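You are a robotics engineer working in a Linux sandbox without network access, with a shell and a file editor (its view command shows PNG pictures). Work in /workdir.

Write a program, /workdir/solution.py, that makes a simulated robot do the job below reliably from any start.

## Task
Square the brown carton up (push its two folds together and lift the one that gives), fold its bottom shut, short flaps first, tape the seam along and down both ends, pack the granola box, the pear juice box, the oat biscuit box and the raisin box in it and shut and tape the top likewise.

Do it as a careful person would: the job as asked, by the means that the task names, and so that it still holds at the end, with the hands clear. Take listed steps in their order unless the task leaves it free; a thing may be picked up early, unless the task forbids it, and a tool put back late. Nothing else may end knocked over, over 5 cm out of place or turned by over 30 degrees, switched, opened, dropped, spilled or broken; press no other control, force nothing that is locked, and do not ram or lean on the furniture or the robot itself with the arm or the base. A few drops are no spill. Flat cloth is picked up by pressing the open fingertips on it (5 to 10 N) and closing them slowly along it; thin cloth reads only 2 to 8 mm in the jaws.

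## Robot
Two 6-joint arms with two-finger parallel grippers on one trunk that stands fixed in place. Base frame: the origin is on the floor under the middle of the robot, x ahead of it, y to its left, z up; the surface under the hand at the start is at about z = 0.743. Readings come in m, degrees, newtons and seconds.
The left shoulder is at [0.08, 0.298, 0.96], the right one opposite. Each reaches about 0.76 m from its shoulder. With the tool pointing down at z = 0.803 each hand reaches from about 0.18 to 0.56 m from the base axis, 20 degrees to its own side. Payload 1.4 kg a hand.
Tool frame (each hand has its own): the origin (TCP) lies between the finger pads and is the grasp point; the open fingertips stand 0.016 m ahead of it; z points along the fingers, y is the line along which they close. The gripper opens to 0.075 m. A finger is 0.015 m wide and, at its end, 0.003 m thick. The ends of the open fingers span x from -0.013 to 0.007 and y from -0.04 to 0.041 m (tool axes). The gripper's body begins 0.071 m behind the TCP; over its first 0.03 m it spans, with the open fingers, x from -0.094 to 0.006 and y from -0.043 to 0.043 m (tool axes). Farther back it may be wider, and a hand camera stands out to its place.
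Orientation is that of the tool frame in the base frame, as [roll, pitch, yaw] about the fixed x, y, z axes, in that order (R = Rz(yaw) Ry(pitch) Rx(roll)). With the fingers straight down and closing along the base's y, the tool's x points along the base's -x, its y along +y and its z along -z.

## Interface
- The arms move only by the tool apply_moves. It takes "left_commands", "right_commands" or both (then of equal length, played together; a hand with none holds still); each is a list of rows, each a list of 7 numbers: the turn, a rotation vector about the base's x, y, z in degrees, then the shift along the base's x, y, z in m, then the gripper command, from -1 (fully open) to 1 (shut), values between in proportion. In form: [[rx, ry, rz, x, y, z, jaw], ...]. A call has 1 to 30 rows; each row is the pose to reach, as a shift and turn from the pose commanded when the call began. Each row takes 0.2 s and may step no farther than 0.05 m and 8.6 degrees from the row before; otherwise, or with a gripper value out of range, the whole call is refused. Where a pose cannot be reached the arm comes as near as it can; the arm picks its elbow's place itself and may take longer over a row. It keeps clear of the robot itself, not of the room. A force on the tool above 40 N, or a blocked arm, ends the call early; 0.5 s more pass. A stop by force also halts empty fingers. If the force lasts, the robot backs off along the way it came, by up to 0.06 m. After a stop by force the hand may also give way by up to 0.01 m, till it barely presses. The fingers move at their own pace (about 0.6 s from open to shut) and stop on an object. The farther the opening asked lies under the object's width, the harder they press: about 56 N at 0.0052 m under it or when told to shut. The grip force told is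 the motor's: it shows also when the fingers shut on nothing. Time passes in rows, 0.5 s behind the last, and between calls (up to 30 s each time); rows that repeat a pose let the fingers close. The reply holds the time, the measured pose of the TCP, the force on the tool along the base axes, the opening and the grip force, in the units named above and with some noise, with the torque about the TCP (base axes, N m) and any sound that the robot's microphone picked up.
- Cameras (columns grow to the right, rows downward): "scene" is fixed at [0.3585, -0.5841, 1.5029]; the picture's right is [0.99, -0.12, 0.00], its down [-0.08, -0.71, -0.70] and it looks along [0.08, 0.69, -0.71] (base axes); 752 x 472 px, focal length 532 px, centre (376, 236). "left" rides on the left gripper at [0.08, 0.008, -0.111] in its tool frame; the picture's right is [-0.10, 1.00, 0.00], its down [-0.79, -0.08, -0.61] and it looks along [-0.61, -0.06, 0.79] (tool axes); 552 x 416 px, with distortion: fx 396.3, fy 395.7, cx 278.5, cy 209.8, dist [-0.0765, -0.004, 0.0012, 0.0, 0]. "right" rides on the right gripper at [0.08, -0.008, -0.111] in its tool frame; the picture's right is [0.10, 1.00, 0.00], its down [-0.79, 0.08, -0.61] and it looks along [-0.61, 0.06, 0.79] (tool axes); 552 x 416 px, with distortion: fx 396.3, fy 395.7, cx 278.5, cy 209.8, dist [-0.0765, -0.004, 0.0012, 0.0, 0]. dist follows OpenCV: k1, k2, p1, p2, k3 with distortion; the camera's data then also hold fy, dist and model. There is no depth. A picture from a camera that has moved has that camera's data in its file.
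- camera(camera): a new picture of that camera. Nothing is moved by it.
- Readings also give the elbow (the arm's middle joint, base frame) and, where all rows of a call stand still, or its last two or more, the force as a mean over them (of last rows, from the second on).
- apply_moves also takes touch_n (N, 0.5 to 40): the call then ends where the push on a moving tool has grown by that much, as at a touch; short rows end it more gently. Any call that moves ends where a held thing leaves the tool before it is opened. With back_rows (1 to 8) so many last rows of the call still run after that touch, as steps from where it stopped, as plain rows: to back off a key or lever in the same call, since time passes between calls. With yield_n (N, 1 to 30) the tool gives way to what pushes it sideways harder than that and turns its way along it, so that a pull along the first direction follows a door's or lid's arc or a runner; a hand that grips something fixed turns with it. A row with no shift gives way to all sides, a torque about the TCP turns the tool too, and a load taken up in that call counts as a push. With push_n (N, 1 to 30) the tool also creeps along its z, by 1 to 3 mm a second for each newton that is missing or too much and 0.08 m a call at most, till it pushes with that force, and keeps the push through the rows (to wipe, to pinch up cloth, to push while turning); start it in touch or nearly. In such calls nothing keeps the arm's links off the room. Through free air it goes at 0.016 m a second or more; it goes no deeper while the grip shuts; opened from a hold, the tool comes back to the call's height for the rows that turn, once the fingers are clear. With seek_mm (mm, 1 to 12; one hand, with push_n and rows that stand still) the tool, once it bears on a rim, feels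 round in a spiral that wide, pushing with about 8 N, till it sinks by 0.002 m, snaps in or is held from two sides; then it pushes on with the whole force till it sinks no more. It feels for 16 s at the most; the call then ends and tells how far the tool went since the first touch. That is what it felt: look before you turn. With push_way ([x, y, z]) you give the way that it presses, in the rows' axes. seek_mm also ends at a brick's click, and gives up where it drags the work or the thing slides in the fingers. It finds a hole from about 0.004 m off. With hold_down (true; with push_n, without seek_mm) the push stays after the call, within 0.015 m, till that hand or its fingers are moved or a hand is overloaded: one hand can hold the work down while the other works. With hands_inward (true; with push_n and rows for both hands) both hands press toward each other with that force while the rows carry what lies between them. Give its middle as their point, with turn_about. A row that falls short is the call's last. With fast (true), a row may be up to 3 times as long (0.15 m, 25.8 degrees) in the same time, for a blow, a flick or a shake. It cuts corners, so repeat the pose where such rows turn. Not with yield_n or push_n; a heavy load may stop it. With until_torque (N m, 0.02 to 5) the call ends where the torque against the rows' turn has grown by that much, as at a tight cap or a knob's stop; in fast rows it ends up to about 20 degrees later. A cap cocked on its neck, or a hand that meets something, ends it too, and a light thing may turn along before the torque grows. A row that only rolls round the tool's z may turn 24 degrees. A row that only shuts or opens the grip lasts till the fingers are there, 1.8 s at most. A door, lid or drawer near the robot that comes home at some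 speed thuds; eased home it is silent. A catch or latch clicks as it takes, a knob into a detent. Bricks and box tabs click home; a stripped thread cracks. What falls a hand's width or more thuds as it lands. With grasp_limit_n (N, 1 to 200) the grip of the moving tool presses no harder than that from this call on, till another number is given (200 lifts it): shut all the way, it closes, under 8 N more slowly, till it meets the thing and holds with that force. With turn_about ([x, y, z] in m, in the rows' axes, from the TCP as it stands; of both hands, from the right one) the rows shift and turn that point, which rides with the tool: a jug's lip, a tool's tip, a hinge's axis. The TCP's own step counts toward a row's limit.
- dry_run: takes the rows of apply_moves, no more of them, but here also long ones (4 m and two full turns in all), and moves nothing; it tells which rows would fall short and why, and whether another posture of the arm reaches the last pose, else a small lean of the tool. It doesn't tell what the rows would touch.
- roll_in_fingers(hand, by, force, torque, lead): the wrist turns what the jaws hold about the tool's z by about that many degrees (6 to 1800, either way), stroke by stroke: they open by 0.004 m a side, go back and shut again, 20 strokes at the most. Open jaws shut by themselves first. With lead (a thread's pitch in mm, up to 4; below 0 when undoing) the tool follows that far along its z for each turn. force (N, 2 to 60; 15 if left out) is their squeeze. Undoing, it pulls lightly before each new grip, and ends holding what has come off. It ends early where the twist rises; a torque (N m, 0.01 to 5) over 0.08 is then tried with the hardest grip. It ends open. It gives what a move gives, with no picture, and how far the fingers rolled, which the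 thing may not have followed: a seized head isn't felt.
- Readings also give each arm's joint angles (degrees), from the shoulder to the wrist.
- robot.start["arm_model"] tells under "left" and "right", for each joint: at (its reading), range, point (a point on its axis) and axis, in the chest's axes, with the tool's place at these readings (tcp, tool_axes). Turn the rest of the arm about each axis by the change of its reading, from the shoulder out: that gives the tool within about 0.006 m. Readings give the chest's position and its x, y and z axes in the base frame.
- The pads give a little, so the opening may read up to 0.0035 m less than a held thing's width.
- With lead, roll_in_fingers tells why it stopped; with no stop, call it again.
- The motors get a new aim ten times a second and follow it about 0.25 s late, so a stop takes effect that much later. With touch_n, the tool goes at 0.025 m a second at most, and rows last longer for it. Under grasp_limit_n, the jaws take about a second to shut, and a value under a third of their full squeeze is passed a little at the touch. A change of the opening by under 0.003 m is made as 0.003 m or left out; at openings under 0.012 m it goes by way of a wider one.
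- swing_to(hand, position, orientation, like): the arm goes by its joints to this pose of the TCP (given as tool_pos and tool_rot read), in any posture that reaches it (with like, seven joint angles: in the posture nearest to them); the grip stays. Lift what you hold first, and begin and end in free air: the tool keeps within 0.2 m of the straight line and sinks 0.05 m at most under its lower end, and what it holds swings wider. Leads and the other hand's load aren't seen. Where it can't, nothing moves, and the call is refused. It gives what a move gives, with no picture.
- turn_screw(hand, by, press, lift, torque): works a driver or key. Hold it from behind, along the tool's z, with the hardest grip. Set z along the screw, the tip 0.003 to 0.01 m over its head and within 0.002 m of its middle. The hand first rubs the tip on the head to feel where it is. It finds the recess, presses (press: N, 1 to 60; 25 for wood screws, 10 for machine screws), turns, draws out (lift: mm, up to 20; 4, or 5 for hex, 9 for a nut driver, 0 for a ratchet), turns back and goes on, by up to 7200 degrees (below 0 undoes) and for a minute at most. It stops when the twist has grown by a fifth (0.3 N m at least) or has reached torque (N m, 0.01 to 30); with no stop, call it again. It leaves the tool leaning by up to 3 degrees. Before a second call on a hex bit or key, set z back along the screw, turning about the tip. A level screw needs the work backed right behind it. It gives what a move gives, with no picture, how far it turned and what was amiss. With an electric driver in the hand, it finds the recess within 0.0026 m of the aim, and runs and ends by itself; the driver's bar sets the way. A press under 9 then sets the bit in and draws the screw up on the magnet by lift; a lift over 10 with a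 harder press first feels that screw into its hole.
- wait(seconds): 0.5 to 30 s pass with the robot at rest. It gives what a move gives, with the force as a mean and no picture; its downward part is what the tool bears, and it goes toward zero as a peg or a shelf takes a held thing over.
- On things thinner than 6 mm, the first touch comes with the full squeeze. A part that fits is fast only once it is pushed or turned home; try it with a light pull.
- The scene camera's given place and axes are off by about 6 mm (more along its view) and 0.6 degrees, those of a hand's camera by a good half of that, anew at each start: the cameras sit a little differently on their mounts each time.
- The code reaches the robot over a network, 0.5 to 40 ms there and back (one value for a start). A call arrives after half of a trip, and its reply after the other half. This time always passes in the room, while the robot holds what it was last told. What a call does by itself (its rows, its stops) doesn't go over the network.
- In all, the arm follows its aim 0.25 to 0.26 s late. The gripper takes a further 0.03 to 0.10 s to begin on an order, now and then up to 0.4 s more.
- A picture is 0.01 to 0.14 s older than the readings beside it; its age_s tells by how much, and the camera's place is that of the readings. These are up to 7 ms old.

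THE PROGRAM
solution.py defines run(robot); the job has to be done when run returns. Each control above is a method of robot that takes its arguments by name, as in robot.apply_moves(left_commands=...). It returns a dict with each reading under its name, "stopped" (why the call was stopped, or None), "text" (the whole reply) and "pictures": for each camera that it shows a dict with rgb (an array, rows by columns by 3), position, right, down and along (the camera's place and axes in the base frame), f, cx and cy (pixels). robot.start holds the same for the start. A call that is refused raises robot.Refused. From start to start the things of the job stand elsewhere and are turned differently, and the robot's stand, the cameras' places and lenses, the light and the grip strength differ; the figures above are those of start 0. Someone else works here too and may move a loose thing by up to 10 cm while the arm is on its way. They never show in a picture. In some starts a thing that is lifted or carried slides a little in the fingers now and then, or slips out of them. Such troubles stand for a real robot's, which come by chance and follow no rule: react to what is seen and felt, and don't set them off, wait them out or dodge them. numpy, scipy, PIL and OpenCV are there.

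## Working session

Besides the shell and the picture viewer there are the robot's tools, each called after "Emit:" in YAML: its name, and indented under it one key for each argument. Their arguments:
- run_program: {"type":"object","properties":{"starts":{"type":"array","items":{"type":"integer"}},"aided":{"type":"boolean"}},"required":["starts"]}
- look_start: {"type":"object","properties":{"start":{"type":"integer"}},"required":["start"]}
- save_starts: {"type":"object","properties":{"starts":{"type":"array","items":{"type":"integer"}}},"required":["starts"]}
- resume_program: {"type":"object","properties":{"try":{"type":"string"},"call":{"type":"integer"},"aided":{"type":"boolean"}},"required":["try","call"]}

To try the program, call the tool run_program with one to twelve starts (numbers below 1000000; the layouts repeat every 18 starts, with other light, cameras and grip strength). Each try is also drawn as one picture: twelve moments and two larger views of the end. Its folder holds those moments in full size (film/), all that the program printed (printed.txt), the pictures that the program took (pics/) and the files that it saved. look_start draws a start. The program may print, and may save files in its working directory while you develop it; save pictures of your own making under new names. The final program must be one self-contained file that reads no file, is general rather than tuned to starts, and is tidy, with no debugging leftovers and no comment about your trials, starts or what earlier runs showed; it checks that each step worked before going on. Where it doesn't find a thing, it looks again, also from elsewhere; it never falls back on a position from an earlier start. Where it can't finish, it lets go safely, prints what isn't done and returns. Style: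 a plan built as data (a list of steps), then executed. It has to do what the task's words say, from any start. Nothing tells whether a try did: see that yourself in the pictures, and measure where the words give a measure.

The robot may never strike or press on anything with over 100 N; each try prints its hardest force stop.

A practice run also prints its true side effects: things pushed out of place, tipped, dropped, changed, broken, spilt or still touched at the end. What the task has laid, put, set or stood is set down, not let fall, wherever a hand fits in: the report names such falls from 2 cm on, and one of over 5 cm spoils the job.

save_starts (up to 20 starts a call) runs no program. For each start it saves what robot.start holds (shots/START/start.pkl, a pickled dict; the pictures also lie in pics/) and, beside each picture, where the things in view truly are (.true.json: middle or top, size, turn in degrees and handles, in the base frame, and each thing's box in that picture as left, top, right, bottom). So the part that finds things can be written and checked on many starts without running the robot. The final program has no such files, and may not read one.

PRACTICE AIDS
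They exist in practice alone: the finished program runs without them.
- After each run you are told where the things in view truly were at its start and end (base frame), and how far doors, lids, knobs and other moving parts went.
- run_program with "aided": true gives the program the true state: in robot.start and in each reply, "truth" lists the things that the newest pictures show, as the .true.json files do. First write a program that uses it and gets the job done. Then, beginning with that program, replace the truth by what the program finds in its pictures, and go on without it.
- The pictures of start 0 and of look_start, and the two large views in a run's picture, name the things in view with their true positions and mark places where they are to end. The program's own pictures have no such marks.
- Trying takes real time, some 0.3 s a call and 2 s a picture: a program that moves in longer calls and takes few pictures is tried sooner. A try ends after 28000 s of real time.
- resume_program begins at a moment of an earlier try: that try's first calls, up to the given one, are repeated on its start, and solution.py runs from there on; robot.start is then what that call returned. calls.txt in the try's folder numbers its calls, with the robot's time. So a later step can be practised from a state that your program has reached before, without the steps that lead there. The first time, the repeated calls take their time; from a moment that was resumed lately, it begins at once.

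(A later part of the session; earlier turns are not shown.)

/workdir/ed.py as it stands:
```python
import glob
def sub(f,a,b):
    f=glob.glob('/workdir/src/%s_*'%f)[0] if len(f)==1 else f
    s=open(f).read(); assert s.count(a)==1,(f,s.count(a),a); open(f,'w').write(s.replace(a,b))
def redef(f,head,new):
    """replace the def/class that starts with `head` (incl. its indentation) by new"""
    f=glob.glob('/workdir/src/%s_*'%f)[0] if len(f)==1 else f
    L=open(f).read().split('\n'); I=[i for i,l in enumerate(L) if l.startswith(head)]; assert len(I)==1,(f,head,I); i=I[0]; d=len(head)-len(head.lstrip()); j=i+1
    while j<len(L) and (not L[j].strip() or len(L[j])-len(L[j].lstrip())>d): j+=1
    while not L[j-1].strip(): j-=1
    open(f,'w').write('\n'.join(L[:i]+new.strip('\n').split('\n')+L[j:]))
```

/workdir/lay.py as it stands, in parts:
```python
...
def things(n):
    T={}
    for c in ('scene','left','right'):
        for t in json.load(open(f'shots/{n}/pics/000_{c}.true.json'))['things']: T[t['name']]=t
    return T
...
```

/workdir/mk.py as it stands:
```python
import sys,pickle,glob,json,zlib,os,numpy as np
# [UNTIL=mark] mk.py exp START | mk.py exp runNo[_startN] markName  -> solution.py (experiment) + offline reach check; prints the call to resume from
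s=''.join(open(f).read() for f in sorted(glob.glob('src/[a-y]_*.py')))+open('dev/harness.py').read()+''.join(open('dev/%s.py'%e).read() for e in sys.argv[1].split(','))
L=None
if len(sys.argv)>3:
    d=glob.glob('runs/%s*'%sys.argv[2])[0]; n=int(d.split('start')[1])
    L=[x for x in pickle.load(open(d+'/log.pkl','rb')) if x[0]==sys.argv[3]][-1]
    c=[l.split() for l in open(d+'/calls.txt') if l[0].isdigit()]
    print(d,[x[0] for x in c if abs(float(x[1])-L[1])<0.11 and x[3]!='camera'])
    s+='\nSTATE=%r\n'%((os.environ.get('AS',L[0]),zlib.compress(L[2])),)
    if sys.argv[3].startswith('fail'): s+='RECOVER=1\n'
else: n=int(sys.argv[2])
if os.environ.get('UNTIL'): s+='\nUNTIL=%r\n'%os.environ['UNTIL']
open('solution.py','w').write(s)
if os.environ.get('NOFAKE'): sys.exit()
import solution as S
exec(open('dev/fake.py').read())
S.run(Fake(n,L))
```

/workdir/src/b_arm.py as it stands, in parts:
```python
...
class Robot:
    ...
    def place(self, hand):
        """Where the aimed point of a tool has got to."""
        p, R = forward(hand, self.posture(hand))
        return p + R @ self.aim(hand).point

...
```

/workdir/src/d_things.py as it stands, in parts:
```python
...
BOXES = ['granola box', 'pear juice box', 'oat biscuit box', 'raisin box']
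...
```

```bash
cd /workdir && cat src/f_bench.py src/l_boxes.py
```

```text
# ---------------------------------------------------------------- the bench: what is where

NOMINAL_TABLE = 0.74
CAMERAS = ('left', 'right', 'scene')
# The stops of a look round: where the left and the right arm point, and how far the wrists are bent down.
TOUR = [(50, 45, 85), (20, 15, 85), (-10, -20, 85), (-35, -55, 85), (-60, -85, 85), (35, -120, 86),
        (15, -55, 62), (-20, -10, 62), (-42, 30, 85)]


class Bench:
    """The robot, its eyes and what they have found."""

    def __init__(self, api):
        self.robot, self.eyes = Robot(api), Eyes()
        self.things, self.table, self.carton, self.gun_home = {}, None, None, None
        self.z = NOMINAL_TABLE
        self.last_seen = None                      # the carton as the latest pictures showed it
        self.held = {}                             # for a thing in the jaws: the hand and its grasp
        self.packed = {}                           # the boxes in the carton, in the carton's axes

    def imagined(self, *boxes):
        """A copy to try things out on, with no boxes on the table but those given."""
        bench = copy.copy(self)
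        bench.robot = copy.copy(self.robot)
        bench.robot.arms = {hand: copy.copy(arm) for hand, arm in self.robot.arms.items()}
        bench.things = {thing.name: thing for thing in (*self.things.values(), *boxes)
                        if thing.name not in BOXES or any(thing is box for box in boxes)}
        return bench

    def loose_boxes(self):
        return sorted((self.things[name] for name in BOXES if name in self.things),
                      key=lambda box: norm(box.place - ARM_BASE['left']))

    def from_edge(self, points):
        """How far inside the table's outline points lie."""
        return np.min(self.table.size[:2] / 2 - np.abs((points - self.table.centre) @ self.table.R)[..., :2], axis=-1)

    def free_round(self, carton, on_table=True):
        """How far a carton stays from the things on the table and from toppling off it."""
        feet = carton.place + turned(Rz(carton.yaw), direction(np.arange(0, 360, 90)) * vec(0.07, carton.half_extent()[1], 0))
        return min(self.from_edge(feet).min() + 0.01 if on_table else 1.0,
                   distance_to(self.surroundings()[1:], carton.outline() + 0.02 * UP).min())

    def surroundings(self, *without):
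        """Blocks for the table and the things on it, apart from the carton."""
        top = Block(vec(0.5, 0, self.z - 0.25), np.eye(3), vec(3, 3, 0.5), touchable=True)
        return [top] + [block for name, thing in self.things.items() if name not in without for block in thing.blocks()]

    def obstacles(self, *without):
        carton = self.carton.blocks() if self.carton else []
        return self.surroundings(*without) + [replace(block, touchable=False) for block in carton]

    def view(self, camera):
        robot = self.robot
        balls = [np.c_[arm.balls(arm.q)[:2]] for hand, arm in robot.arms.items() if hand != camera]
        hand = (inverse(camera, *robot.reading(camera))[0], robot.opening(camera)) if camera in SIDE else ()
        view = View(camera, robot.picture(camera), np.vstack(balls), *hand)
        view.tones -= self.eyes.white[camera]
        self.eyes.adjust(view)
        return view

    def lookout(self, hand, target, aside=0.0):
        """A pose high above the table from which a hand's camera sees the target past its fingers."""
        azimuth = heading(target - ARM_BASE[hand]) + aside
        arm = self.robot.arms[hand]
        aims = arm.aim_at(really(hand, vec(azimuth, -15, np.arange(72, 114, 3), 85, 0, 0), arm.offsets))
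        sight = unit(target - aims.p - aims.R @ CAMERA)
        return aims[np.argmax(np.sum(sight * (aims.R @ vec(-0.48, 0, 0.88)), axis=-1))]

    def resting(self, hand):
        return self.lookout(hand, vec(0.3, 0.65 * SIDE[hand], self.z))

    def tour(self, obstacles):
        """Pictures of the whole table, each time from slightly different places."""
        robot, views, aside = self.robot, [], self.robot.random.uniform(-5, 5)
        for stop, (*azimuths, wrist) in enumerate(TOUR):
            robot.travel(obstacles, 0.0, **{hand: robot.arms[hand].aim_at(vec(azimuth + aside, -8, 103, wrist, 0, 0))
                                            for hand, azimuth in zip(SIDE, azimuths)})
            views += [self.view(camera) for camera in (SIDE if stop % 4 else CAMERAS)]
        return views

    def survey(self):
        """Look the whole table over, and learn how the cameras and the hands are off."""
        self.eyes = Eyes()
        things, self.table = self.eyes.survey(self.tour(self.obstacles()), self.z)
        missing = [name for name in (FLAT, GUN, *BOXES) if name not in things]
        if missing:
            raise Failed(f'not found: {", ".join(missing)}')
        flat = things.pop(FLAT)
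        self.things, self.z, self.gun_home = things, flat.place[2], things[GUN]
        self.carton = self.last_seen = Carton(flat.place, wrap(flat.yaw + 90))
        for hand, arm in self.robot.arms.items():
            arm.offsets = self.eyes.faults[hand][6:]
            arm.start_from(arm.command.p, arm.command.R)

    def fit_carton(self, views, guess, doubt):
        if not guess.flat:
            return guess.fitted(views, doubt, self.eyes.doubt(views))
        (flat,), fit = self.eyes.fit_things(views, [Thing(FLAT, guess.place, guess.yaw - 90)], doubt[:2])
        return replace(guess, place=flat.place, yaw=flat.yaw + 90), fit

    def glance(self, doubt, guesses=None, flaps=()):
        """Find the carton in pictures taken from where the hands are; the flaps named may stand at any angle."""
        def best(attempts, credit=1.0):
            for attempt in attempts:
                carton, fit = self.fit_carton(views, *attempt)
                results.append((credit * fit.evidence * fit.support, carton, fit))
            return max(results, key=lambda result: result[0])[1:]

        views, results = [self.view(camera) for camera in CAMERAS], []
        guesses = (guesses or [self.carton]) + ([] if self.last_seen.tip == self.carton.tip else [self.last_seen])
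        carton, fit = best((guess, doubt) for guess in guesses)
        for reach, guess in itertools.product((0.07, 0.15), {guess.tip: guess for guess in guesses[::-1]}.values()):
            if fit.support < (0.62 if carton.flat else 0.5):
                carton, fit = best((replace(guess.moved(reach * vec(x, y, 0)), yaw=guess.yaw + 20 * turn), (0.025, 10, *doubt[2:]))
                                   for x, y, turn in itertools.product((-1, 0, 1), repeat=3))
        for name in flaps:
            carton, fit = best([(carton.folded(**{name: angle}), (0.004, 1, 1, 5)) for angle in np.arange(-15.0, 91, 15)], 0.96)
        if fit.support < 0.38:
            raise Failed('the carton does not look as expected')
        self.carton = self.last_seen = replace(carton, place=carton.place * LEVEL + self.z * UP)
        for view, error in zip(views, fit.errors):
            view.correct(error)
        return views, fit

    def look(self, doubt=(0.02, 6, 2, 6), guesses=None, flaps=()):
        """Draw both hands back and find the carton."""
        self.robot.travel(self.obstacles(), FULL_OPENING, **{hand: self.lookout(hand, self.carton.centre) for hand in SIDE})
        return self.glance(doubt, guesses, flaps)

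    def spot(self, name, views):
        """Whether a thing is found in some pictures."""
        known = self.things[name]
        for view in views:
            view.ignore(self.carton.panels()[:0 if self.carton.flat else None])
        thing = self.eyes.locate(views, known, self.z)
        if thing:
            self.things[name] = replace(thing, place=thing.place * LEVEL + self.z * UP,
                                        yaw=known.yaw + wrap(thing.yaw - known.yaw, 360 if name == GUN else 180))
        return thing is not None

    def search(self, name):
        """Whether a thing is found anywhere on the table."""
        self.things[name] = replace(self.things[name], tumbled=True)
        return self.spot(name, self.tour(self.obstacles(name)))


# ---------------------------------------------------------------- moving the boxes on the table

BOX_LEAN, BOX_OFFSET = combinations((0, 10, 20, 25, 30, 35, 40, 45), (-0.015, 0, 0.015))


def box_grasps(box):
    """Grasps across a box's width, the fingers leaning toward its x."""
    return Grasp(vec(BOX_OFFSET, 0, max(box.size[2] - 0.008, 0.021)), Ry(180 - BOX_LEAN))


def both_ways(box):
    return [box, replace(box, yaw=box.yaw + 180)]


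def ease_of_grasps(bench, box):
    return ease_of(bench, 'left', box, box_grasps(box))


def free_spots(bench, box, x, y, yaw):
    """How far a box would stay from all other things and from the table's edge at each of many poses."""
    along, across = combinations(np.linspace(-0.5, 0.5, 5), (-0.5, 0, 0.5))
    points = vec(x, y, bench.z + 0.01)[:, None] + turned(Rz(yaw)[..., None, :, :], vec(along, across, 0) * box.size)
    others = bench.surroundings(box.name)[1:] + [bench.carton.footprint()]
    return np.minimum(distance_to(others, points), 3 * bench.from_edge(points)).min(axis=-1)


def drag_aim(bench, hand, thing, shift):
    """The merit of the best way for shut fingertips to slide a thing by a shift, and their aim; 0 where there is none."""
    dip, roll, swivel = combinations((30, 35, 40, 50, 60, 80, 100, 120), (-90, -70, 0, 70, 90), (-20, 0, 20))
    outward = unit((thing.place - ARM_BASE[hand]) * LEVEL)
    spots = thing.size * (UP + np.clip((dip[:, None] - 80) / 200, -0.1, 0.2) * outward @ Rz(thing.yaw))
    aims = Aim(thing.at(ROLL + 0.027 * UP) - 0.02 * outward if thing.name == GUN else thing.at(spots),
               slant(heading(outward) + swivel, dip, roll), -UP)
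    obstacles = bench.obstacles(thing.name)
    stages = [(aims.shifted(by), obstacles) for by in (0.04 * UP, -0.012 * unit(shift), shift / 2, shift)]
    spare = bench.robot.comfort(hand, stages, 0.0) - slips(aims)
    merit = (spare > 0.004) * (1 + np.minimum(spare, ENOUGH) - (np.abs(dip - 80) + np.abs(swivel)) / 10000)
    return merit.max(), aims[merit.argmax()]


def drags_for(bench, box):
    """Ways to slide a box with fingertips on its top, as (goal, hand, aim); first those that leave it easiest to grasp."""
    options = []
    for length, azimuth in zip(*combinations((0.04, 0.08, 0.12, 0.16, 0.2, 0.25), range(0, 360, 20))):
        shift = length * direction(azimuth)
        x, y, _ = (box.place + np.linspace(0, 1, 8)[:, None] * shift).T
        gaps = free_spots(bench, box, x, y, box.yaw)
        if gaps.min() < min(0.01, gaps[0] - 0.002) or gaps[-1] < 0.01:
            continue
        goal = replace(box, place=box.place + shift)
        ease = min(max(ease_of_grasps(bench, way).max() for way in both_ways(goal)), ENOUGH)
        for hand in SIDE:
            merit, aim = drag_aim(bench, hand, box, shift)
            if merit:
                options.append((merit + ease - length / 100, goal, hand, aim))
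    return [option[1:] for option in sorted(options, key=lambda option: -option[0])]


def drag(bench, goal, hand, aim, press=5):
    """Slide a thing to a goal with shut fingertips that press on its top at an aim.

    The strokes are short and begin behind that place, so that fingertips which slip neither tip it over nor drop off it.
    Fingers that lean into the stroke wedge themselves down, so they are pressed less.
    """
    robot, name, origin = bench.robot, goal.name, bench.things[goal.name]
    look_at(bench, hand, name)
    thing = still_there(bench, origin)
    robot.travel(bench.obstacles(), 0.0, **{hand: aim.shifted(thing.place - origin.place + 0.04 * UP)})
    robot.settle(hand)
    for _ in range(2 + int(norm(goal.place - origin.place) / 0.02)):
        stroke = (goal.place - thing.place) * min(1, 0.03 / norm(goal.place - thing.place))
        start = aim.shifted(thing.place - origin.place - 0.4 * stroke)
        robot.move(step=0.015, rest=0, **{hand: start.shifted(0.018 * UP)})
        force = press * np.interp(aim.R[:, 2] @ unit(stroke), (0, 0.5), (1, 0.4)) * (unit(stroke) / 3 - UP)
        robot.move(step=0.004, rest=0, **{hand: [start.shifted(ZERO, -share * UP) for share in (0, 0.7, 1.4)]})
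        robot.move(step=0.006, **{hand: [start.shifted(share * stroke - 0.002 * UP, force) for share in (0.25, 1)]})
        robot.move(step=0.015, **{hand: start.shifted(stroke + 0.035 * UP)})
        bench.things[name] = replace(thing, place=thing.place + stroke)
        bench.spot(name, [bench.view(hand), bench.view('scene')])
        astray, thing = norm(bench.things[name].place - thing.place - stroke / 2) > 0.03, bench.things[name]
        if astray or norm(goal.place - thing.place) < 0.009:
            break
    look_at(bench, hand, name)


def carry_for(bench, box, suits):
    """How the left hand can carry a box to a place that suits, as (the box, grasp, goal); None where it cannot."""
    ease = [ease_of_grasps(bench, way) for way in both_ways(box)]
    x, y, aside = combinations(np.arange(0.2, 0.72, 0.025), np.arange(-0.15, 0.7, 0.02), range(-60, 91, 30))
    reach = vec(x, y, 0) - ARM_BASE['left'] * LEVEL
    gaps = free_spots(bench, box, x, y, heading(reach) + aside)
    merit = (3 * np.minimum(gaps, 0.04) + np.minimum(y, 0.27) - np.maximum(np.abs(norm(reach) - 0.42), 0.08)
             - np.abs(aside) / 2000 - 0.1 * norm(vec(x, y, bench.z) - box.place))
    for i in [i for i in np.argsort(-merit) if gaps[i] > 0.02][:400 if np.max(ease) > 0.004 else 0]:
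        goal = replace(box, place=vec(x[i], y[i], bench.z), yaw=heading(reach[i]) + aside[i])
        spare = np.minimum(ease, ease_of_grasps(bench, goal) - 0.005)
        if spare.max() > 0.004 and suits(goal):
            way, best = np.unravel_index(np.argmax(np.minimum(spare, ENOUGH) - np.abs(BOX_OFFSET) / 5 - BOX_LEAN / 30000), spare.shape)
            return both_ways(box)[way], box_grasps(box)[best], goal
    return None


def move_box(bench, name, suits):
    """Bring a box to where suits(box) holds, if possible within easy reach of the left hand; tells whether it is there."""
    for _ in range(4):
        box = bench.things[name]
        if carry := carry_for(bench, box, suits):
            bench.things[name], grasp, goal = carry
            pick_up(bench, 'left', name, grasp)
            put_down(bench, 'left', grasp, goal)
            return True
        drags = drags_for(bench, box)
        within_grasp = max(ease_of_grasps(bench, way).max() for way in both_ways(box)) > 0.004
        chosen = next(itertools.chain((way for way in drags[:6] if suits(way[0]) or carry_for(bench, way[0], suits)),
                                      (way for way in drags[6:] if suits(way[0])), () if within_grasp else drags), None)
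        if chosen is None:
            return False
        drag(bench, *chosen)
        if suits(bench.things[name]):
            return True
    return False
```

```bash
cd /workdir && cat src/e_carton.py src/j_handle.py; cat dev/sv.py dev/all.py
```

```text
# ---------------------------------------------------------------- the carton

WALLS = {'near': 180, 'far': 0, 'left': 90, 'right': -90}       # where each wall faces, in the carton's axes
LONG_FLAPS = ('near', 'far')
FOLDED_FLAT = -88.0


@dataclass
class Carton:
    """The carton's own x runs across it, y along its seam and z toward the end that is being closed."""
    place: np.ndarray             # on the table, under the middle of its body
    yaw: float = 0.0              # 0 with the seam running from the robot's right to its left
    tip: float = -90.0            # 0 with that end up, -90 with it toward the robot, -180 with it down
    skew: float = FOLDED_FLAT     # 0 when it is square
    based: bool = False           # whether the other end is taped shut
    flaps: dict = field(default_factory=lambda: dict.fromkeys(WALLS, 0.0))     # 0 open, 90 shut

    @property
    def flat(self):
        return bool(self.skew < -80)

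    @property
    def shears(self):
        return not (self.tip or self.based or min(self.flaps[name] for name in SIDE) > 70)

    @property
    def R(self):
        return Rz(self.yaw) @ Ry(self.tip)

    @property
    def centre(self):
        below = HEIGHT / 2 + (CARD / 2 if self.based and self.tip >= -90 else FLAP)
        across = WIDTH / 2 * cos(self.skew) + CARD / 2
        return self.place + UP * (below * abs(cos(self.tip)) + across * abs(sin(self.tip)))

    def at(self, x, y, z):
        return self.centre + turned(self.R, vec(x, y, z))

    def moved(self, by):
        return replace(self, place=self.place + by)

    def folded(self, **angles):
        return replace(self, flaps={**self.flaps, **angles})

    def shut(self):
        return self.folded(**dict.fromkeys(WALLS, 90.0))

    def sprung(self):
        """With the long flaps as they stand when nothing holds them down."""
        return self.folded(**{name: min(self.flaps[name], 55.0) for name in LONG_FLAPS})

    def toward(self, goal, shift, turn):
        return replace(self, place=self.place + (goal.place - self.place) * shift,
                       yaw=self.yaw + (goal.yaw - self.yaw) * turn, tip=self.tip + (goal.tip - self.tip) * turn)

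    def wall(self, name):
        """In the carton's axes: a wall's middle, its normal, half its breadth, and the way to its upper crease."""
        if name in LONG_FLAPS:
            side = cos(WALLS[name])
            return side * WIDTH / 2 * Rz(self.skew)[:, 0], side * EX, LENGTH / 2 * EY, HEIGHT / 2 * UP
        along, out, _ = Rz(self.skew).T
        return SIDE[name] * LENGTH / 2 * EY, SIDE[name] * out, WIDTH / 2 * along, (HEIGHT / 2 - CARD) * UP

    def on_flap(self, name, angle, radius, along=0.0):
        """A point on the outside of a flap that stands at an angle, and the flap's normal."""
        middle, out, half, up = self.wall(name)
        normal = out * cos(angle) + UP * sin(angle)
        local = middle + up + unit(half) * along + (UP * cos(angle) - out * sin(angle)) * radius + normal * CARD / 2
        return self.centre + self.R @ local, self.R @ normal

    def panels(self):
        """For each wall: itself, its flap at the end being closed, and its other flap."""
        parts = []
        for name, angle in self.flaps.items():
            middle, out, half, up = self.wall(name)
            crease = half - 0.003 * unit(half)
            parts += [panel(middle - half - up, 2 * half, 2 * up),
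                      panel(middle - crease + up, 2 * crease, FLAP * (UP * cos(angle) - out * sin(angle))),
                      panel(middle - crease - up, 2 * crease, -FLAP * (out if self.based else UP))]
        return self.centre + np.array(parts) @ self.R.T

    def blocks(self, solid=True):
        if self.flat:
            return [replace(Thing(FLAT, self.place, self.yaw - 90).blocks()[0], touchable=True)]
        blocks = [Block(self.centre, self.R, vec(WIDTH * cos(self.skew), LENGTH, HEIGHT), True)] if solid else []
        for a, b, c, d in self.panels():
            x, y = unit(b - a), unit(d - a)
            blocks.append(Block((a + c) / 2, np.array([x, y, np.cross(x, y)]).T, vec(norm(b - a), norm(d - a), CARD), True))
        return blocks

    def half_extent(self):
        """Half the size of its footprint, across and along the seam."""
        across = HEIGHT / 2 + FLAP if self.tip == -90 else WIDTH / 2
        return vec(across, LENGTH / 2 + WIDTH / 2 * abs(sin(self.skew)), 0)

    def footprint(self):
        return Block(self.place, Rz(self.yaw), 2 * self.half_extent() + UP)

    def outline(self):
        x, y = combinations(np.linspace(-1, 1, 7), np.linspace(-1, 1, 11))
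        return self.place + turned(Rz(self.yaw), vec(x, y, 0) * self.half_extent())

    def fitted(self, views, doubt, view_doubt):
        """The carton moved and folded to where its edges are seen; doubt is for place, yaw, skew and flaps."""
        def changed(x):
            return replace(self, place=self.place + x[:3], yaw=self.yaw + x[3], skew=self.skew + x[4],
                           flaps={name: angle + by for (name, angle), by in zip(self.flaps.items(), x[5:])})

        place, yaw, skew, flaps = doubt
        fit = fit_model(views, lambda x: changed(x).panels(), np.zeros(9), [place, place, 0.002, yaw, skew] + [flaps] * 4,
                        view_doubt, lambda tones: looks_like('card', tones))
        return changed(fit.values), fit


# ---------------------------------------------------------------- picking things up and putting them down

@dataclass
class Grasp:
    """The tool's pose in the frame of the thing that it holds."""
    p: np.ndarray
    R: np.ndarray

    def __getitem__(self, index):
        return Grasp(self.p[index], self.R[index])

    def on(self, place, yaw):
        return Aim(place + turned(Rz(yaw), self.p), Rz(yaw) @ self.R, point=ZERO)

    def in_tool(self, point):
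        return (point - self.p) @ self.R


def jaws_for(thing):
    """How wide the jaws read on a thing, how far they open for it and how hard they may press."""
    if thing.name == GUN:
        return HANDLE_SIZE[1], 0.06, 200
    return thing.size[1] - 0.003, FULL_OPENING, 12


def load_of(thing, grasp):
    """A held thing's weight, its centre of mass and the balls that cover it, in the tool frame."""
    if thing.name == GUN:
        balls = [(ROLL, 0.06, 0.015), (ROLLER + vec(-0.016, 0.01, 0), 0.034, 0.04),
                 (HANDLE - 0.04 * EX, 0.025, 0.02), (HANDLE + 0.01 * EX, 0.025, 0.02)]
        weight, middle = 3.5, vec(0.02, 0, ROLL[2])
    else:
        weight, middle, radius = 0.8, thing.size / 2 * UP, thing.size.min() / 2
        corners = vec(*combinations((-1, 0, 1), (-1, 1), (-1, 1))) * (thing.size / 2 - radius)
        balls = [(middle + corner, radius + 0.002, 0.025) for corner in np.unique(corners, axis=0)]
    return weight, grasp.in_tool(middle), [(*grasp.in_tool(centre), radius, leeway) for centre, radius, leeway in balls]


def lifted(aim):
    return aim.shifted(0.055 * UP - 0.01 * aim.R[..., 2])


def ease_of(bench, hand, thing, grasp):
    """The room to spare for taking a thing with a grasp, or for putting it down."""
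    aim, obstacles = grasp.on(thing.place, thing.yaw), bench.obstacles(thing.name)
    return bench.robot.comfort(hand, [(aim, obstacles), (lifted(aim), obstacles)], jaws_for(thing)[1])


def hover_over(bench, hand, aim):
    """A pose near a grasp from which the hand's camera looks down on what is to be grasped."""
    rise, back, lean = combinations((0.07, 0.1, 0.13, 0.17, 0.21), np.arange(12) * 0.03, range(-30, 51, 10))
    aims = Aim(aim.p + rise[:, None] * UP + back[:, None] * unit(aim.R[:, 0] * LEVEL), aim.R @ Ry(lean), point=ZERO)
    sight = unit(aim.p - aims.p - aims.R @ CAMERA)
    poor = norm(sight - aims.R @ vec(-0.5, 0, 0.866)) + np.maximum(sight[:, 2] + 0.75, 0)
    spare = bench.robot.comfort(hand, [(aims, bench.obstacles())], FULL_OPENING)
    merit = np.minimum(spare, ENOUGH) + 10 * np.minimum(spare, 0.008)
    return aims[np.argmax(merit - 0.03 * poor - 0.05 * np.abs(rise - 0.1) - 0.02 * back)]


def look_at(bench, hand, name, aim=None):
    """Find a thing from close by; where it is not in sight, search for it."""
    place, opening = bench.things[name].place, jaws_for(bench.things[name])[1]
    aim = aim or Aim(place + 0.03 * UP, slant(heading(place - ARM_BASE[hand]), 60))
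    poses = {OTHER[hand]: bench.resting(OTHER[hand]), hand: hover_over(bench, hand, aim)}
    bench.robot.travel(bench.obstacles(), opening, **poses)
    if not bench.spot(name, [bench.view(hand), bench.view('scene')]):
        if not bench.search(name):
            raise Failed(f'the {name} is not found')
        bench.robot.travel(bench.obstacles(), opening, **poses)


def still_there(bench, thing):
    """Make sure that a thing which a hand is about to touch was last seen where the plan has it."""
    seen = bench.things[thing.name]
    if norm(seen.place - thing.place) > 0.024 or abs(seen.yaw - thing.yaw) > 10 or seen.stance != thing.stance:
        raise Failed(f'the {thing.name} has been moved')
    return seen


def sits_in_jaws(bench, hand, name):
    return abs(bench.robot.opening(hand) - jaws_for(bench.things[name])[0]) < 0.005


def let_go(bench, name, opening=None):
    hand, _ = bench.held.pop(name)
    bench.robot.arms[hand].carry()
    bench.robot.grip(**{hand: opening or jaws_for(bench.things[name])[1]})


def pick_up(bench, hand, name, grasp):
    """Look at a thing closely, take it with a grasp and lift it off the table."""
    robot, thing = bench.robot, bench.things[name]
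    _, opening, squeeze = jaws_for(thing)
    look_at(bench, hand, name, grasp.on(thing.place, thing.yaw))
    thing = still_there(bench, thing)
    aim = grasp.on(thing.place, thing.yaw)
    robot.travel(bench.obstacles(name), **{hand: lifted(aim)})
    robot.settle(hand)
    bench.spot(name, [bench.view(hand), bench.view('scene')])
    still_there(bench, thing)
    robot.move(step=0.005, touch=20, **{hand: aim})
    robot.grip(squeeze, **{hand: 0.0})
    if not sits_in_jaws(bench, hand, name):
        robot.grip(**{hand: opening})
        raise Failed(f'the {name} does not sit in the jaws')
    robot.arms[hand].carry(*load_of(thing, grasp))
    bench.held[name] = hand, grasp
    robot.move(step=0.02, **{hand: lifted(aim)})


def lower(robot, hand, down):
    """Lower a held thing toward an aim until something bears it."""
    above = robot.aim(hand)
    for share in np.linspace(0, 1, above.rows_to(down, 0.013, 90) + 1)[1:]:
        robot.move(step=0.007, **{hand: above.toward(down, share)})
        if (robot.place(hand) - robot.aim(hand).p)[2] > 0.012:
            return


def put_down(bench, hand, grasp, goal):
    """Set the held thing down as `goal` and let it go."""
    robot, aim = bench.robot, grasp.on(goal.place, goal.yaw)
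    robot.travel(bench.obstacles(goal.name), pace=0.7, **{hand: lifted(aim)})
    robot.settle(hand)
    robot.move(step=0.008, rest=2, **{hand: aim.shifted(-0.002 * UP)})
    bench.things[goal.name] = goal
    let_go(bench, goal.name)
    robot.move(**{hand: lifted(aim)})
# python3 dev/sv.py [run_start ...] : offline survey on saved tours -> errors, v/a.png, dev/tours.pkl
import sys,os,io,contextlib,multiprocessing as mp
os.environ['OMP_NUM_THREADS']=os.environ['OPENBLAS_NUM_THREADS']='1'
exec(open('dev/spots.py').read())
def tours():
    o={}
    for d in sorted(glob.glob('runs/*')):
        if os.path.exists(d+'/pics.pkl') and os.path.exists(d+'/out.txt') and ('mark survey' in open(d+'/out.txt').read() or 'look the table over' in open(d+'/out.txt').read() or d[5:8]=='088') and d[5:8]>='047': o[int(d.split('start')[1])]=d
    return [d for d in o.values() if d!='runs/122_start11' and len(glob.glob(d+'/pics/????_*'))==0]
def tour_of(d):
    V=[];T={}
    for i in range(14 if d[5:8]<='088' else 18 if d[5:8]<='134' else 21):
        V.append(raw_view(d,i)); T.update(V[-1].truth)
    return V,T
def one(d):
    V,T=tour_of(d); th,tab=Eyes().survey(V,.74); o=[]
    for n in (*BOXES,GUN,LEAFLET):
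        x=T.get({GUN:'red tape gun'}.get(n,n)); t=th.get(n)
        o.append(n[:4]+(' MISSING' if not t else ' ?' if not x else ' %.0f,%.0f,%.0f'%(*(t.place-vec(*x['centre']))[:2]*1000,wrap(t.yaw-x['yaw'],180 if 'box' in n else 360))))
    f=th.get(FLAT)
    if f:
        c=Carton(f.place,wrap(f.yaw+90)); k=truth_of(T,c); o.append('flat %s %.0f'%(((c.centre-k.get('p',c.centre))*1000).round(),wrap(f.yaw-T['brown carton']['yaw'])))
    return d,' | '.join(o),th,tab
if __name__=='__main__' and 'LIB' not in globals():
    D=['runs/'+a.replace('_','_start') for a in sys.argv[1:]] or tours(); P=Plot(len(D),6,190); M=pickle.load(open('dev/maps.pkl','rb'))
    with mp.Pool(2) as p:
        for i,(d,s,th,tab) in enumerate(p.imap(one,D)):
            print(d[5:],s,'table',tab.size[:2],'%.0f'%heading(tab.R[:,0]),flush=True); n=int(d.split('start')[1])
            if len(th)>=6: M[n]=({k:(t.place,t.yaw) for k,t in th.items()},vars(tab),None)
            B=type('B',(),dict(table=tab,things={k:v for k,v in th.items() if k!=FLAT})); P.cell(i,d[5:]); P.bench(B)
            if FLAT in th: P.block(th[FLAT].blocks()[0],'brown')
    P.save(); pickle.dump(M,open('dev/maps.pkl','wb'))
# python3 dev/all.py [variants] : whole plan on the Fake
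import sys,os,io,contextlib,re,multiprocessing as mp
os.environ['V']='100000'; os.environ['OMP_NUM_THREADS']=os.environ['OPENBLAS_NUM_THREADS']='1'
exec(open('dev/st.py').read())
if os.environ.get("OFF"): Fake.offsets=eval(os.environ["OFF"])
def one(n):
    f=io.StringIO()
    with contextlib.redirect_stdout(f): S.run(Fake(n))
    o=f.getvalue(); open('/tmp/fake%d.txt'%n,'w').write(o); L=o.split('\n')
    bad=[l[:110] for l in L if l and not l.startswith((' ','==','{'))]
    return '%3d %s shifts %d picks %d drags %d | %s'%(n,L[-3][8:],o.count('> plan_shift'),o.count('> pick_up'),o.count('> drag'),' ; '.join(dict.fromkeys(bad)))
with mp.Pool(2) as p:
    for r in p.imap(one,list(map(int,sys.argv[1:])) or VAR): print(r,flush=True)
```

```bash
cd /workdir && python3 mk.py p 14 | tail -3; time python3 dev/all.py 226 2011 3073 24 2>&1 | cut -c1-900
```

```text
kinematics ok, cpu 26
226 end 1304.3 cpu 108 shifts 11 picks 14 drags 2 | 
2011 end 1223.7 cpu 79 shifts 10 picks 12 drags 2 | pack a box: the carton was in the way of a box
3073 end 1251.5 cpu 135 shifts 11 picks 11 drags 3 | 
 24 end 513.4 cpu 68 shifts 4 picks 3 drags 1 | tape the bottom: the tape gun is out of reach ; GAVE UP (Failed) at tape
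real	3m40.727s
user	6m30.495s
sys	0m0.642s
```

```bash
cd /workdir && grep -n "def survey" -A75 src/d_things.py
```

```text
263:    def survey(self, views, z):
264-        """Everything on the table, and the table's outline; learns the cameras' errors on the way."""
265-        self.learn_white(views, z)
266-        places, rough = self.align_on_boxes(views, z)
267-        self.learn_faults(views, rough, 1.0)
268-        for shared in (0.6, 0.4):
269-            things = []
270-            for name, place in places.items():
271-                if near := sorted((v for v in views if v.shows(place)), key=lambda v: norm(v.place - place))[:4]:
272-                    guesses = [Thing(name, place * LEVEL + z * UP, yaw) for yaw in range(0, 180, 30)]
273-                    things.append(self.best_of(near, guesses, (0.008, 10))[0])
274-            if guesses := flat_overlays(views, z):
275-                things.append(self.best_of(views, guesses, (0.015, 4))[0])
276-            if not things:
277-                return {}, None
278-            things, fit = self.fit_things(views, things, (0.008, 3), 0.008, shared)
279-            self.learn_faults(views, fit.errors, shared)
280-            z = things[0].place[2]
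281-        bare, seen = top_view(views, 'table', z)
282-        score, gun = gun_overlay(views, z)
283-        if score > 0.58:
284-            things.append(self.best_of(views, [gun], (0.008, 5))[0])
285-        known = np.any([thing.covers(GRID, 0.0 if thing.name == FLAT else 0.03) for thing in things], axis=0)
286-        table = table_top(np.where(known, 0.3, (2 * bare - 1) * np.minimum(seen, 2) / 2), z)
287-        strange = np.float32((1 - bare) * (seen > 0) * ~known * (table.distance(GRID + table.centre * UP) < -0.015))
288-        score, leaflet = best_overlay(LEAFLET, strange, bare, z, heading(table.R[:, 0]) - vec(82, 90, 98))
289-        if score > 0.2:
290-            guesses = [replace(leaflet, place=leaflet.at(vec(x, y, 0))) for x in (-0.06, 0, 0.06) for y in (-0.04, 0)]
291-            things.append(self.best_of(views, guesses, (0.02, 5))[0])
292-        return {thing.name: thing for thing in things}, table
```

```bash
cd /workdir && sed -n 120,262p src/d_things.py
```

```text
        score = (cv2.filter2D(inside, -1, np.float32(body / body.sum() - 0.5 * border / border.sum()))
                 + cv2.filter2D(around, -1, np.float32(0.5 * border / border.sum() - 0.5 * body / body.sum())))
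        results.append((score.max(), Thing(name, GRID.reshape(-1, 3)[score.argmax()] + z * UP, yaw)))
    return max(results, key=lambda result: result[0])


def gun_overlay(views, z):
    return best_overlay(GUN, top_view(views, GUN, z + 0.047)[0], top_view(views, 'table', z + 0.047)[0], z, range(0, 360, 6))


def flat_overlays(views, z):
    """The ways in which the flat carton may lie; there are many where the robot hides a part of it."""
    card, bare = top_view(views, FLAT, z + 0.01)[0], top_view(views, 'table', z)[0]
    overlays = [best_overlay(FLAT, card, 2 * bare, z, range(yaw, yaw + 20, 4)) for yaw in range(-160, 20, 20)]
    least = max(0.5, *(0.88 * score for score, _ in overlays))
    return [replace(flat, yaw=flat.yaw + turn) for score, flat in overlays if score > least for turn in (0, 180)]


def table_top(evidence, z):
    """The table's outline, laid where it holds the most evidence of being table."""
    marks, results = np.arange(-1.5, 1.5, 0.01), []
    for yaw in range(-65, 115):
        plan = np.histogram2d(*(GRID.reshape(-1, 3) @ Rz(yaw)).T[:2], marks, weights=evidence.ravel())[0]
        held = cv2.blur(plan, [round(100 * side) for side in TABLE_SIZE[1::-1]])
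        middle = vec(*marks[list(np.unravel_index(held.argmax(), held.shape))], z - TABLE_SIZE[2] / 2)
        results.append((held.max(), Block(Rz(yaw) @ middle, Rz(yaw), TABLE_SIZE)))
    return max(results, key=lambda result: result[0])[1]


def patches(view, name, z):
    """Patches of a box's colour that lie on the table: (area, pixel, whether all of it is in view), largest first."""
    mask = cv2.morphologyEx(np.uint8(looks_like(name, view.tones)) * view.free, cv2.MORPH_OPEN, np.ones((2, 2)))
    count, labels = cv2.connectedComponents(cv2.dilate(mask, np.ones((11, 11))))
    found, table = [], looks_like('table', view.tones)
    for label in np.argsort(-np.bincount(labels[mask > 0], minlength=count))[:min(count - 1, 6)]:
        hull = cv2.convexHull(np.argwhere((labels == label) & (mask > 0))[:, ::-1])[:, 0]
        ground = view.at_height(hull, z)
        area = cv2.contourArea(np.float32(ground[:, :2]))
        ring = ground.mean(axis=0) + np.array([Rz(a)[:, 0] for a in range(0, 360, 10)]) * 0.085
        on_table = sample(np.uint8(table), view.project(ring)[None])[0][view.shows(ring)]
        if 0.0006 < area < 0.016 and on_table.sum() > 0.25 * len(on_table) and ground[:, 0].mean() < 0.95:
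            whole = view.shows(view.at_height(hull + 3 * np.sign(hull - hull.mean(axis=0)), z)).all()
            found.append((area, (hull.min(axis=0) + hull.max(axis=0)) / 2, whole))
    return sorted(found, key=lambda patch: -patch[0])


# Standard deviations of a camera's faults: the turn and the shift of its mount, and the offsets of its arm's joints.
FAULTS = {'scene': np.repeat((0.45, 0.0045, 0, 0), 3),
          **dict.fromkeys(SIDE, np.r_[np.repeat((0.25, 0.003), 3), 0.45, 0.8, 0.5, 3, 1.5, 3])}


class Eyes:
    """The three cameras, with what has been learnt of their colour cast and their faults."""

    def __init__(self):
        self.white = {camera: np.zeros(3, np.float32) for camera in FAULTS}
        self.faults = dict.fromkeys(FAULTS, np.r_[np.zeros(6), SAG])

    def adjust(self, view):
        view.place, view.axes = view.given
        view.correct(view.error_from(self.faults[view.camera]))

    def doubt(self, views, shared=0.0):
        """Each view's pose is a little off on its own; `shared` adds a share of the faults that a camera has in all views."""
        own = [np.repeat((0.7, 0.003) if view.camera in SIDE else (0.15, 0.002), 3) for view in views]
        columns = [np.diag(np.concatenate(own)) * (0.4 if shared else 1)]
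        for camera, faults in self.faults.items() if shared else ():
            errors = np.array([[view.error_from(faults + nudge) if view.camera == camera else np.zeros(6) for view in views]
                               for nudge in (0, *np.diag(FAULTS[camera]) / 10)])
            columns.append(10 * shared * (errors[1:] - errors[0]).reshape(12, -1).T)
        return np.hstack(columns)

    def learn_faults(self, views, errors, shared):
        """Put down to the cameras' faults what the errors of their views have in common."""
        unknown = np.linalg.pinv(self.doubt(views, shared)) @ errors.ravel()
        for camera, share in zip(FAULTS, unknown[errors.size:].reshape(-1, 12)):
            self.faults[camera] = self.faults[camera] + shared * FAULTS[camera] * share
        for view in views:
            self.adjust(view)

    def learn_white(self, views, z):
        cells = GRID[110:200:2, 100:260:2].reshape(-1, 3) + z * UP
        for camera in self.white:
            tones = np.vstack([sample(view.tones, view.project(cells)[None])[0][view.shows(cells)]
                               for view in views if view.camera == camera])
            if len(tones) > 100:
                low, high = np.percentile(tones[:, 0], (78, 96))
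                self.white[camera] = np.median(tones[(tones[:, 0] >= low) & (tones[:, 0] <= high)], axis=0)
        for view in views:
            view.tones -= self.white[view.camera]

    def align_on_boxes(self, views, z):
        """Rough places of the boxes, and rough errors of the views, from the middles of their colours."""
        sightings = [(i, name, *found[0][1:]) for i, view in enumerate(views) for name in BOXES
                     if (found := patches(view, name, z + 0.02))]
        names = [name for name in BOXES if any(s[1] == name for s in sightings)]
        first = [np.median([views[i].at_height(pixel, z + 0.02)[:2] for i, n, pixel, _ in sightings if n == name], axis=0)
                 for name in names]
        doubt = self.doubt(views, 1.0)

        def split(x):
            return (dict(zip(names, np.c_[x[doubt.shape[1]:].reshape(-1, 2), [z] * len(names)])),
                    (doubt @ x[:doubt.shape[1]]).reshape(-1, 6))

        def misses(x):
            places, errors = split(x)
            off = np.array([(views[i].project(places[name] + 0.02 * UP, errors[i]) - pixel) / (4 if whole else 20)
                            for i, name, pixel, whole in sightings]).ravel()
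            return np.r_[off / (1 + off ** 2 / 4) ** 0.35, x[:doubt.shape[1]]]

        start = np.r_[np.zeros(doubt.shape[1]), np.ravel(first)]
        return split(optimize.least_squares(misses, start, x_scale='jac', max_nfev=15).x)

    def fit_things(self, views, things, spread=(0.01, 4.0), rise=0.001, shared=0.0):
        """Things moved to where their edges are seen; they rise or sink together."""
        def moved(x):
            return [replace(t, place=t.place + vec(dx, dy, x[0]), yaw=t.yaw + turn)
                    for t, (dx, dy, turn) in zip(things, x[1:].reshape(-1, 3))]

        fit = fit_model(views, lambda x: np.concatenate([t.panels() for t in moved(x)]), np.zeros(1 + 3 * len(things)),
                        [rise] + [spread[0], spread[0], spread[1]] * len(things), self.doubt(views, shared),
                        lambda tones: ~looks_like('table', np.maximum(tones, (-0.4, -9, -9))))
        return moved(fit.values), fit

    def best_of(self, views, guesses, spread, credit=1.0):
        """The best fit from several guesses; that from the first one counts `credit` times as much."""
        results = [self.fit_things(views, [guess], spread) for guess in guesses]
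        merits = [fit.evidence * fit.support for _, fit in results]
        things, fit = results[np.argmax([credit * merits[0], *merits[1:]])]
        return things[0], fit

    def locate(self, views, known, z):
        """A box or the gun, found by its colour and fitted by its edges; None where it is not seen."""
        if known.name == GUN:
            guesses = gun_overlay(views, z)[1:]
        else:
            seen = [view.at_height(pixel, z + 0.02) for view in views for _, pixel, _ in patches(view, known.name, z + 0.02)[:2]]
            places = [p for i, p in enumerate(seen) if all(norm(p - earlier) > 0.012 for earlier in seen[:i])]
            guesses = [replace(known, place=p - 0.02 * UP, yaw=yaw, stance=stance)
                       for p in places for yaw in range(0, 180, 30) for stance in STANCES[:None if known.tumbled else 1]]
        thing, fit = self.best_of(views, [known, *guesses], (0.008, 8), 1.2 if known.name == GUN else 1.0)
        return thing if fit.support > 0.57 and fit.evidence > 5 else None
```

```bash
cd /workdir && cp src/d_things.py /tmp/d_bak.py && python3 - <<'E'
exec(open('ed.py').read())
sub('d',"for shared in (0.6, 0.4):","for shared in (0.6, 0.4, 0.5, 0.4, 0.4):")
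sub('d',"            z = things[0].place[2]\n","            z = things[0].place[2]\n            print('round', shared, round(fit.support, 2), round(z,4), np.round([t.place[:2] for t in things],3).ravel())\n")
E
python3 mk.py p 14 | tail -1; cp dev/maps.pkl /tmp/maps_bak.pkl; time python3 dev/sv.py 134_3073 134_2011 122_226 134_2050 122_212 122_218 2>&1 | cut -c1-300; cp /tmp/maps_bak.pkl dev/maps.pkl
```

```text
kinematics ok, cpu 26
134_start3073 gran 3,-2,-1 | pear -1,-33,87 | oat  3,-3,-1 | rais 4,-2,1 | tape 3,2,0 | leaf 2,-1,0 | flat [ 0. -1.  2.] -0 table [0.7 1.2] -36
134_start2011 gran 0,-1,-1 | pear 3,-1,-1 | oat  -0,-3,-1 | rais 2,-0,0 | tape -1,4,0 | leaf -3,-1,-1 | flat [-5. -2. -1.] -0 table [0.7 1.2] -37
122_start226 gran -2,-1,-1 | pear -1,0,1 | oat  -1,0,1 | rais -1,0,0 | tape 1,0,-1 | leaf -2,-1,1 | flat [-3. -1.  2.] 0 table [0.7 1.2] -49
134_start2050 gran 1,-1,1 | pear 2,1,-1 | oat  4,-0,0 | rais 3,-4,0 | tape 3,-4,2 | leaf 71,-53,-13 | flat [ 1. -4. -4.] 0 table [0.7 1.2] -9
122_start212 gran 3,-1,0 | pear 2,1,0 | oat  5,-1,-1 | rais 4,0,-1 | tape 7,-4,0 | leaf ? | flat [-0. -4. -2.] -1 table [0.7 1.2] -2
122_start218 gran 3,-3,0 | pear 4,-1,-0 | oat  4,-2,1 | rais 5,-1,-3 | tape 6,-0,2 | leaf ? | flat [ 1. -4. -0.] 0 table [0.7 1.2] -2
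round 0.6 0.56 0.7407 [ 0.338  0.076  0.637  0.014  0.399 -0.059  0.461  0.121  0.252 -0.225]
round 0.4 0.61 0.7397 [ 0.344  0.082  0.643  0.027  0.407 -0.052  0.465  0.129  0.203 -0.253]
round 0.5 0.71 0.7427 [ 0.351  0.091  0.65   0.042  0.416 -0.04   0.472  0.14   0.218 -0.241]
round 0.4 0.61 0.7532 [ 0.349  0.091  0.644  0.022  0.382 -0.045  0.468  0.125  0.22  -0.242]
round 0.4 0.7 0.7516 [ 0.35   0.09   0.643  0.012  0.415 -0.04   0.47   0.139  0.217 -0.244]
round 0.6 0.78 0.7412 [ 0.302  0.095  0.354  0.257  0.525  0.173  0.455  0.004  0.235 -0.218]
round 0.4 0.79 0.7417 [ 0.302  0.095  0.354  0.258  0.526  0.175  0.455  0.004  0.236 -0.217]
round 0.5 0.79 0.7417 [ 0.302  0.095  0.354  0.258  0.526  0.175  0.455  0.005  0.236 -0.217]
round 0.4 0.79 0.7416 [ 0.302  0.095  0.354  0.258  0.526  0.175  0.455  0.004  0.236 -0.218]
round 0.4 0.79 0.7416 [ 0.302  0.095  0.354  0.258  0.526  0.175  0.455  0.004  0.236 -0.218]
round 0.6 0.78 0.7323 [ 0.476  0.087  0.467  0.226  0.629  0.03   0.619  0.146  0.452 -0.237]
round 0.4 0.78 0.7315 [ 0.477  0.086  0.467  0.225  0.631  0.03   0.62   0.145  0.452 -0.238]
round 0.5 0.79 0.7314 [ 0.478  0.085  0.468  0.225  0.631  0.029  0.621  0.145  0.452 -0.239]
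round 0.4 0.79 0.7315 [ 0.478  0.085  0.469  0.224  0.631  0.028  0.621  0.144  0.452 -0.239]
round 0.4 0.79 0.7315 [ 0.478  0.085  0.469  0.224  0.632  0.028  0.621  0.144  0.452 -0.239]
real	1m26.206s
user	2m39.288s
sys	0m3.157s
```

```bash
cd /workdir && python3 - <<'E'
exec(open('ed.py').read())
sub('d',"            z = things[0].place[2]\n","            places, z = {thing.name: thing.place for thing in things if thing.name in BOXES}, things[0].place[2]\n")
sub('d',"print('round', shared, round(fit.support, 2), round(z,4), np.round([t.place[:2] for t in things],3).ravel())","print('round', shared, round(fit.support, 2), round(z,4), np.round([t.place[:2] for t in things],3).ravel(), flush=True)")
E
python3 mk.py p 14 | tail -1; time python3 dev/sv.py 134_3073 134_2011 122_226 134_2050 134_24 134_209 134_1144 119_7 119_89 122_219 122_220 122_221 2>&1 | cut -c1-300 | grep -v "^round" ; cp /tmp/maps_bak.pkl dev/maps.pkl;  python3 dev/sv.py 134_3073 2>&1 | cut -c1-300;  cp /tmp/maps_bak.pkl dev/maps.pkl
```

```text
kinematics ok, cpu 27
134_start3073 gran 1,-2,-1 | pear 2,-3,1 | oat  0,-3,-1 | rais 2,-1,1 | tape -2,5,0 | leaf -2,-1,-0 | flat [-4. -1.  1.] -0 table [0.7 1.2] -37
134_start2011 gran -0,-0,-1 | pear 3,-1,-1 | oat  -1,-3,-1 | rais 2,-0,0 | tape -1,4,0 | leaf -3,-1,-1 | flat [-5. -2. -1.] -0 table [0.7 1.2] -37
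122_start226 gran -2,-1,-1 | pear -0,-0,1 | oat  -0,-0,1 | rais -1,-0,0 | tape 1,0,-2 | leaf -2,-1,1 | flat [-3. -1.  2.] 0 table [0.7 1.2] -49
134_start2050 gran 1,-1,1 | pear 3,1,-1 | oat  4,-1,0 | rais 3,-4,0 | tape 3,-4,2 | leaf 56,-90,-0 | flat [ 2. -4. -4.] 0 table [0.7 1.2] -9
134_start24 gran -2,1,-1 | pear -3,0,-0 | oat  -4,1,-1 | rais -2,-0,1 | tape ? | leaf 276,-230,-180 | flat [0. 0. 0.] 0 table [0.7 1.2] 97
134_start209 gran -0,-1,-0 | pear -0,-2,0 | oat  -2,-2,-0 | rais 2,-2,-1 | tape 2,1,-0 | leaf -1,-0,-0 | flat [-3. -3.  0.] 0 table [0.7 1.2] -36
134_start1144 gran 5,-2,-1 | pear 6,1,0 | oat  7,1,-0 | rais 8,1,1 | tape 7,-0,1 | leaf ? | flat [ 2. -3. -6.] -0 table [0.7 1.2] -4
119_start7 gran -0,-2,-1 | pear 0,-1,-1 | oat  2,-3,-0 | rais 4,-3,-0 | tape MISSING | leaf ? | flat [-2. -3.  2.] -0 table [0.7 1.2] 36
119_start89 gran 1,-0,0 | pear 2,1,-0 | oat  1,-0,0 | rais 2,0,0 | tape 3,-5,1 | leaf 2,-0,1 | flat [-1. -2.  1.] 0 table [0.7 1.2] -38
122_start219 gran 2,0,-0 | pear 3,2,-1 | oat  3,-1,1 | rais 2,-1,2 | tape 5,-5,2 | leaf ? | flat [-0. -2. -3.] -0 table [0.7 1.2] -10
122_start220 gran 63,-687,-86 | pear 2,-2,1 | oat  0,-2,1 | rais 2,-2,-3 | tape 1,-2,-0 | leaf ? | flat [-3. -3. -3.] -0 table [0.7 1.2] -13
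122_start221 gran 1,2,0 | pear 2,3,0 | oat  1,3,-1 | rais 2,3,-2 | tape 6,3,1 | leaf ? | flat [-1.  0. -1.] 0 table [0.7 1.2] -11
round 0.6 0.56 0.7407 [ 0.338  0.076  0.637  0.014  0.399 -0.059  0.461  0.121  0.252 -0.225]
round 0.4 0.62 0.74 [ 0.344  0.082  0.643  0.028  0.407 -0.051  0.466  0.13   0.204 -0.254]
round 0.5 0.74 0.7499 [ 0.348  0.089  0.645  0.041  0.413 -0.04   0.468  0.139  0.214 -0.244]
round 0.4 0.74 0.7506 [ 0.348  0.09   0.646  0.042  0.413 -0.04   0.468  0.14   0.213 -0.243]
round 0.4 0.75 0.7506 [ 0.348  0.09   0.646  0.042  0.412 -0.04   0.468  0.14   0.212 -0.244]
134_start3073 gran 1,-2,-1 | pear 2,-3,1 | oat  0,-3,-1 | rais 2,-1,1 | tape -2,5,0 | leaf -2,-1,-0 | flat [-4. -1.  1.] -0 table [0.7 1.2] -37
real	2m47.979s
user	5m12.595s
sys	0m5.602s
```

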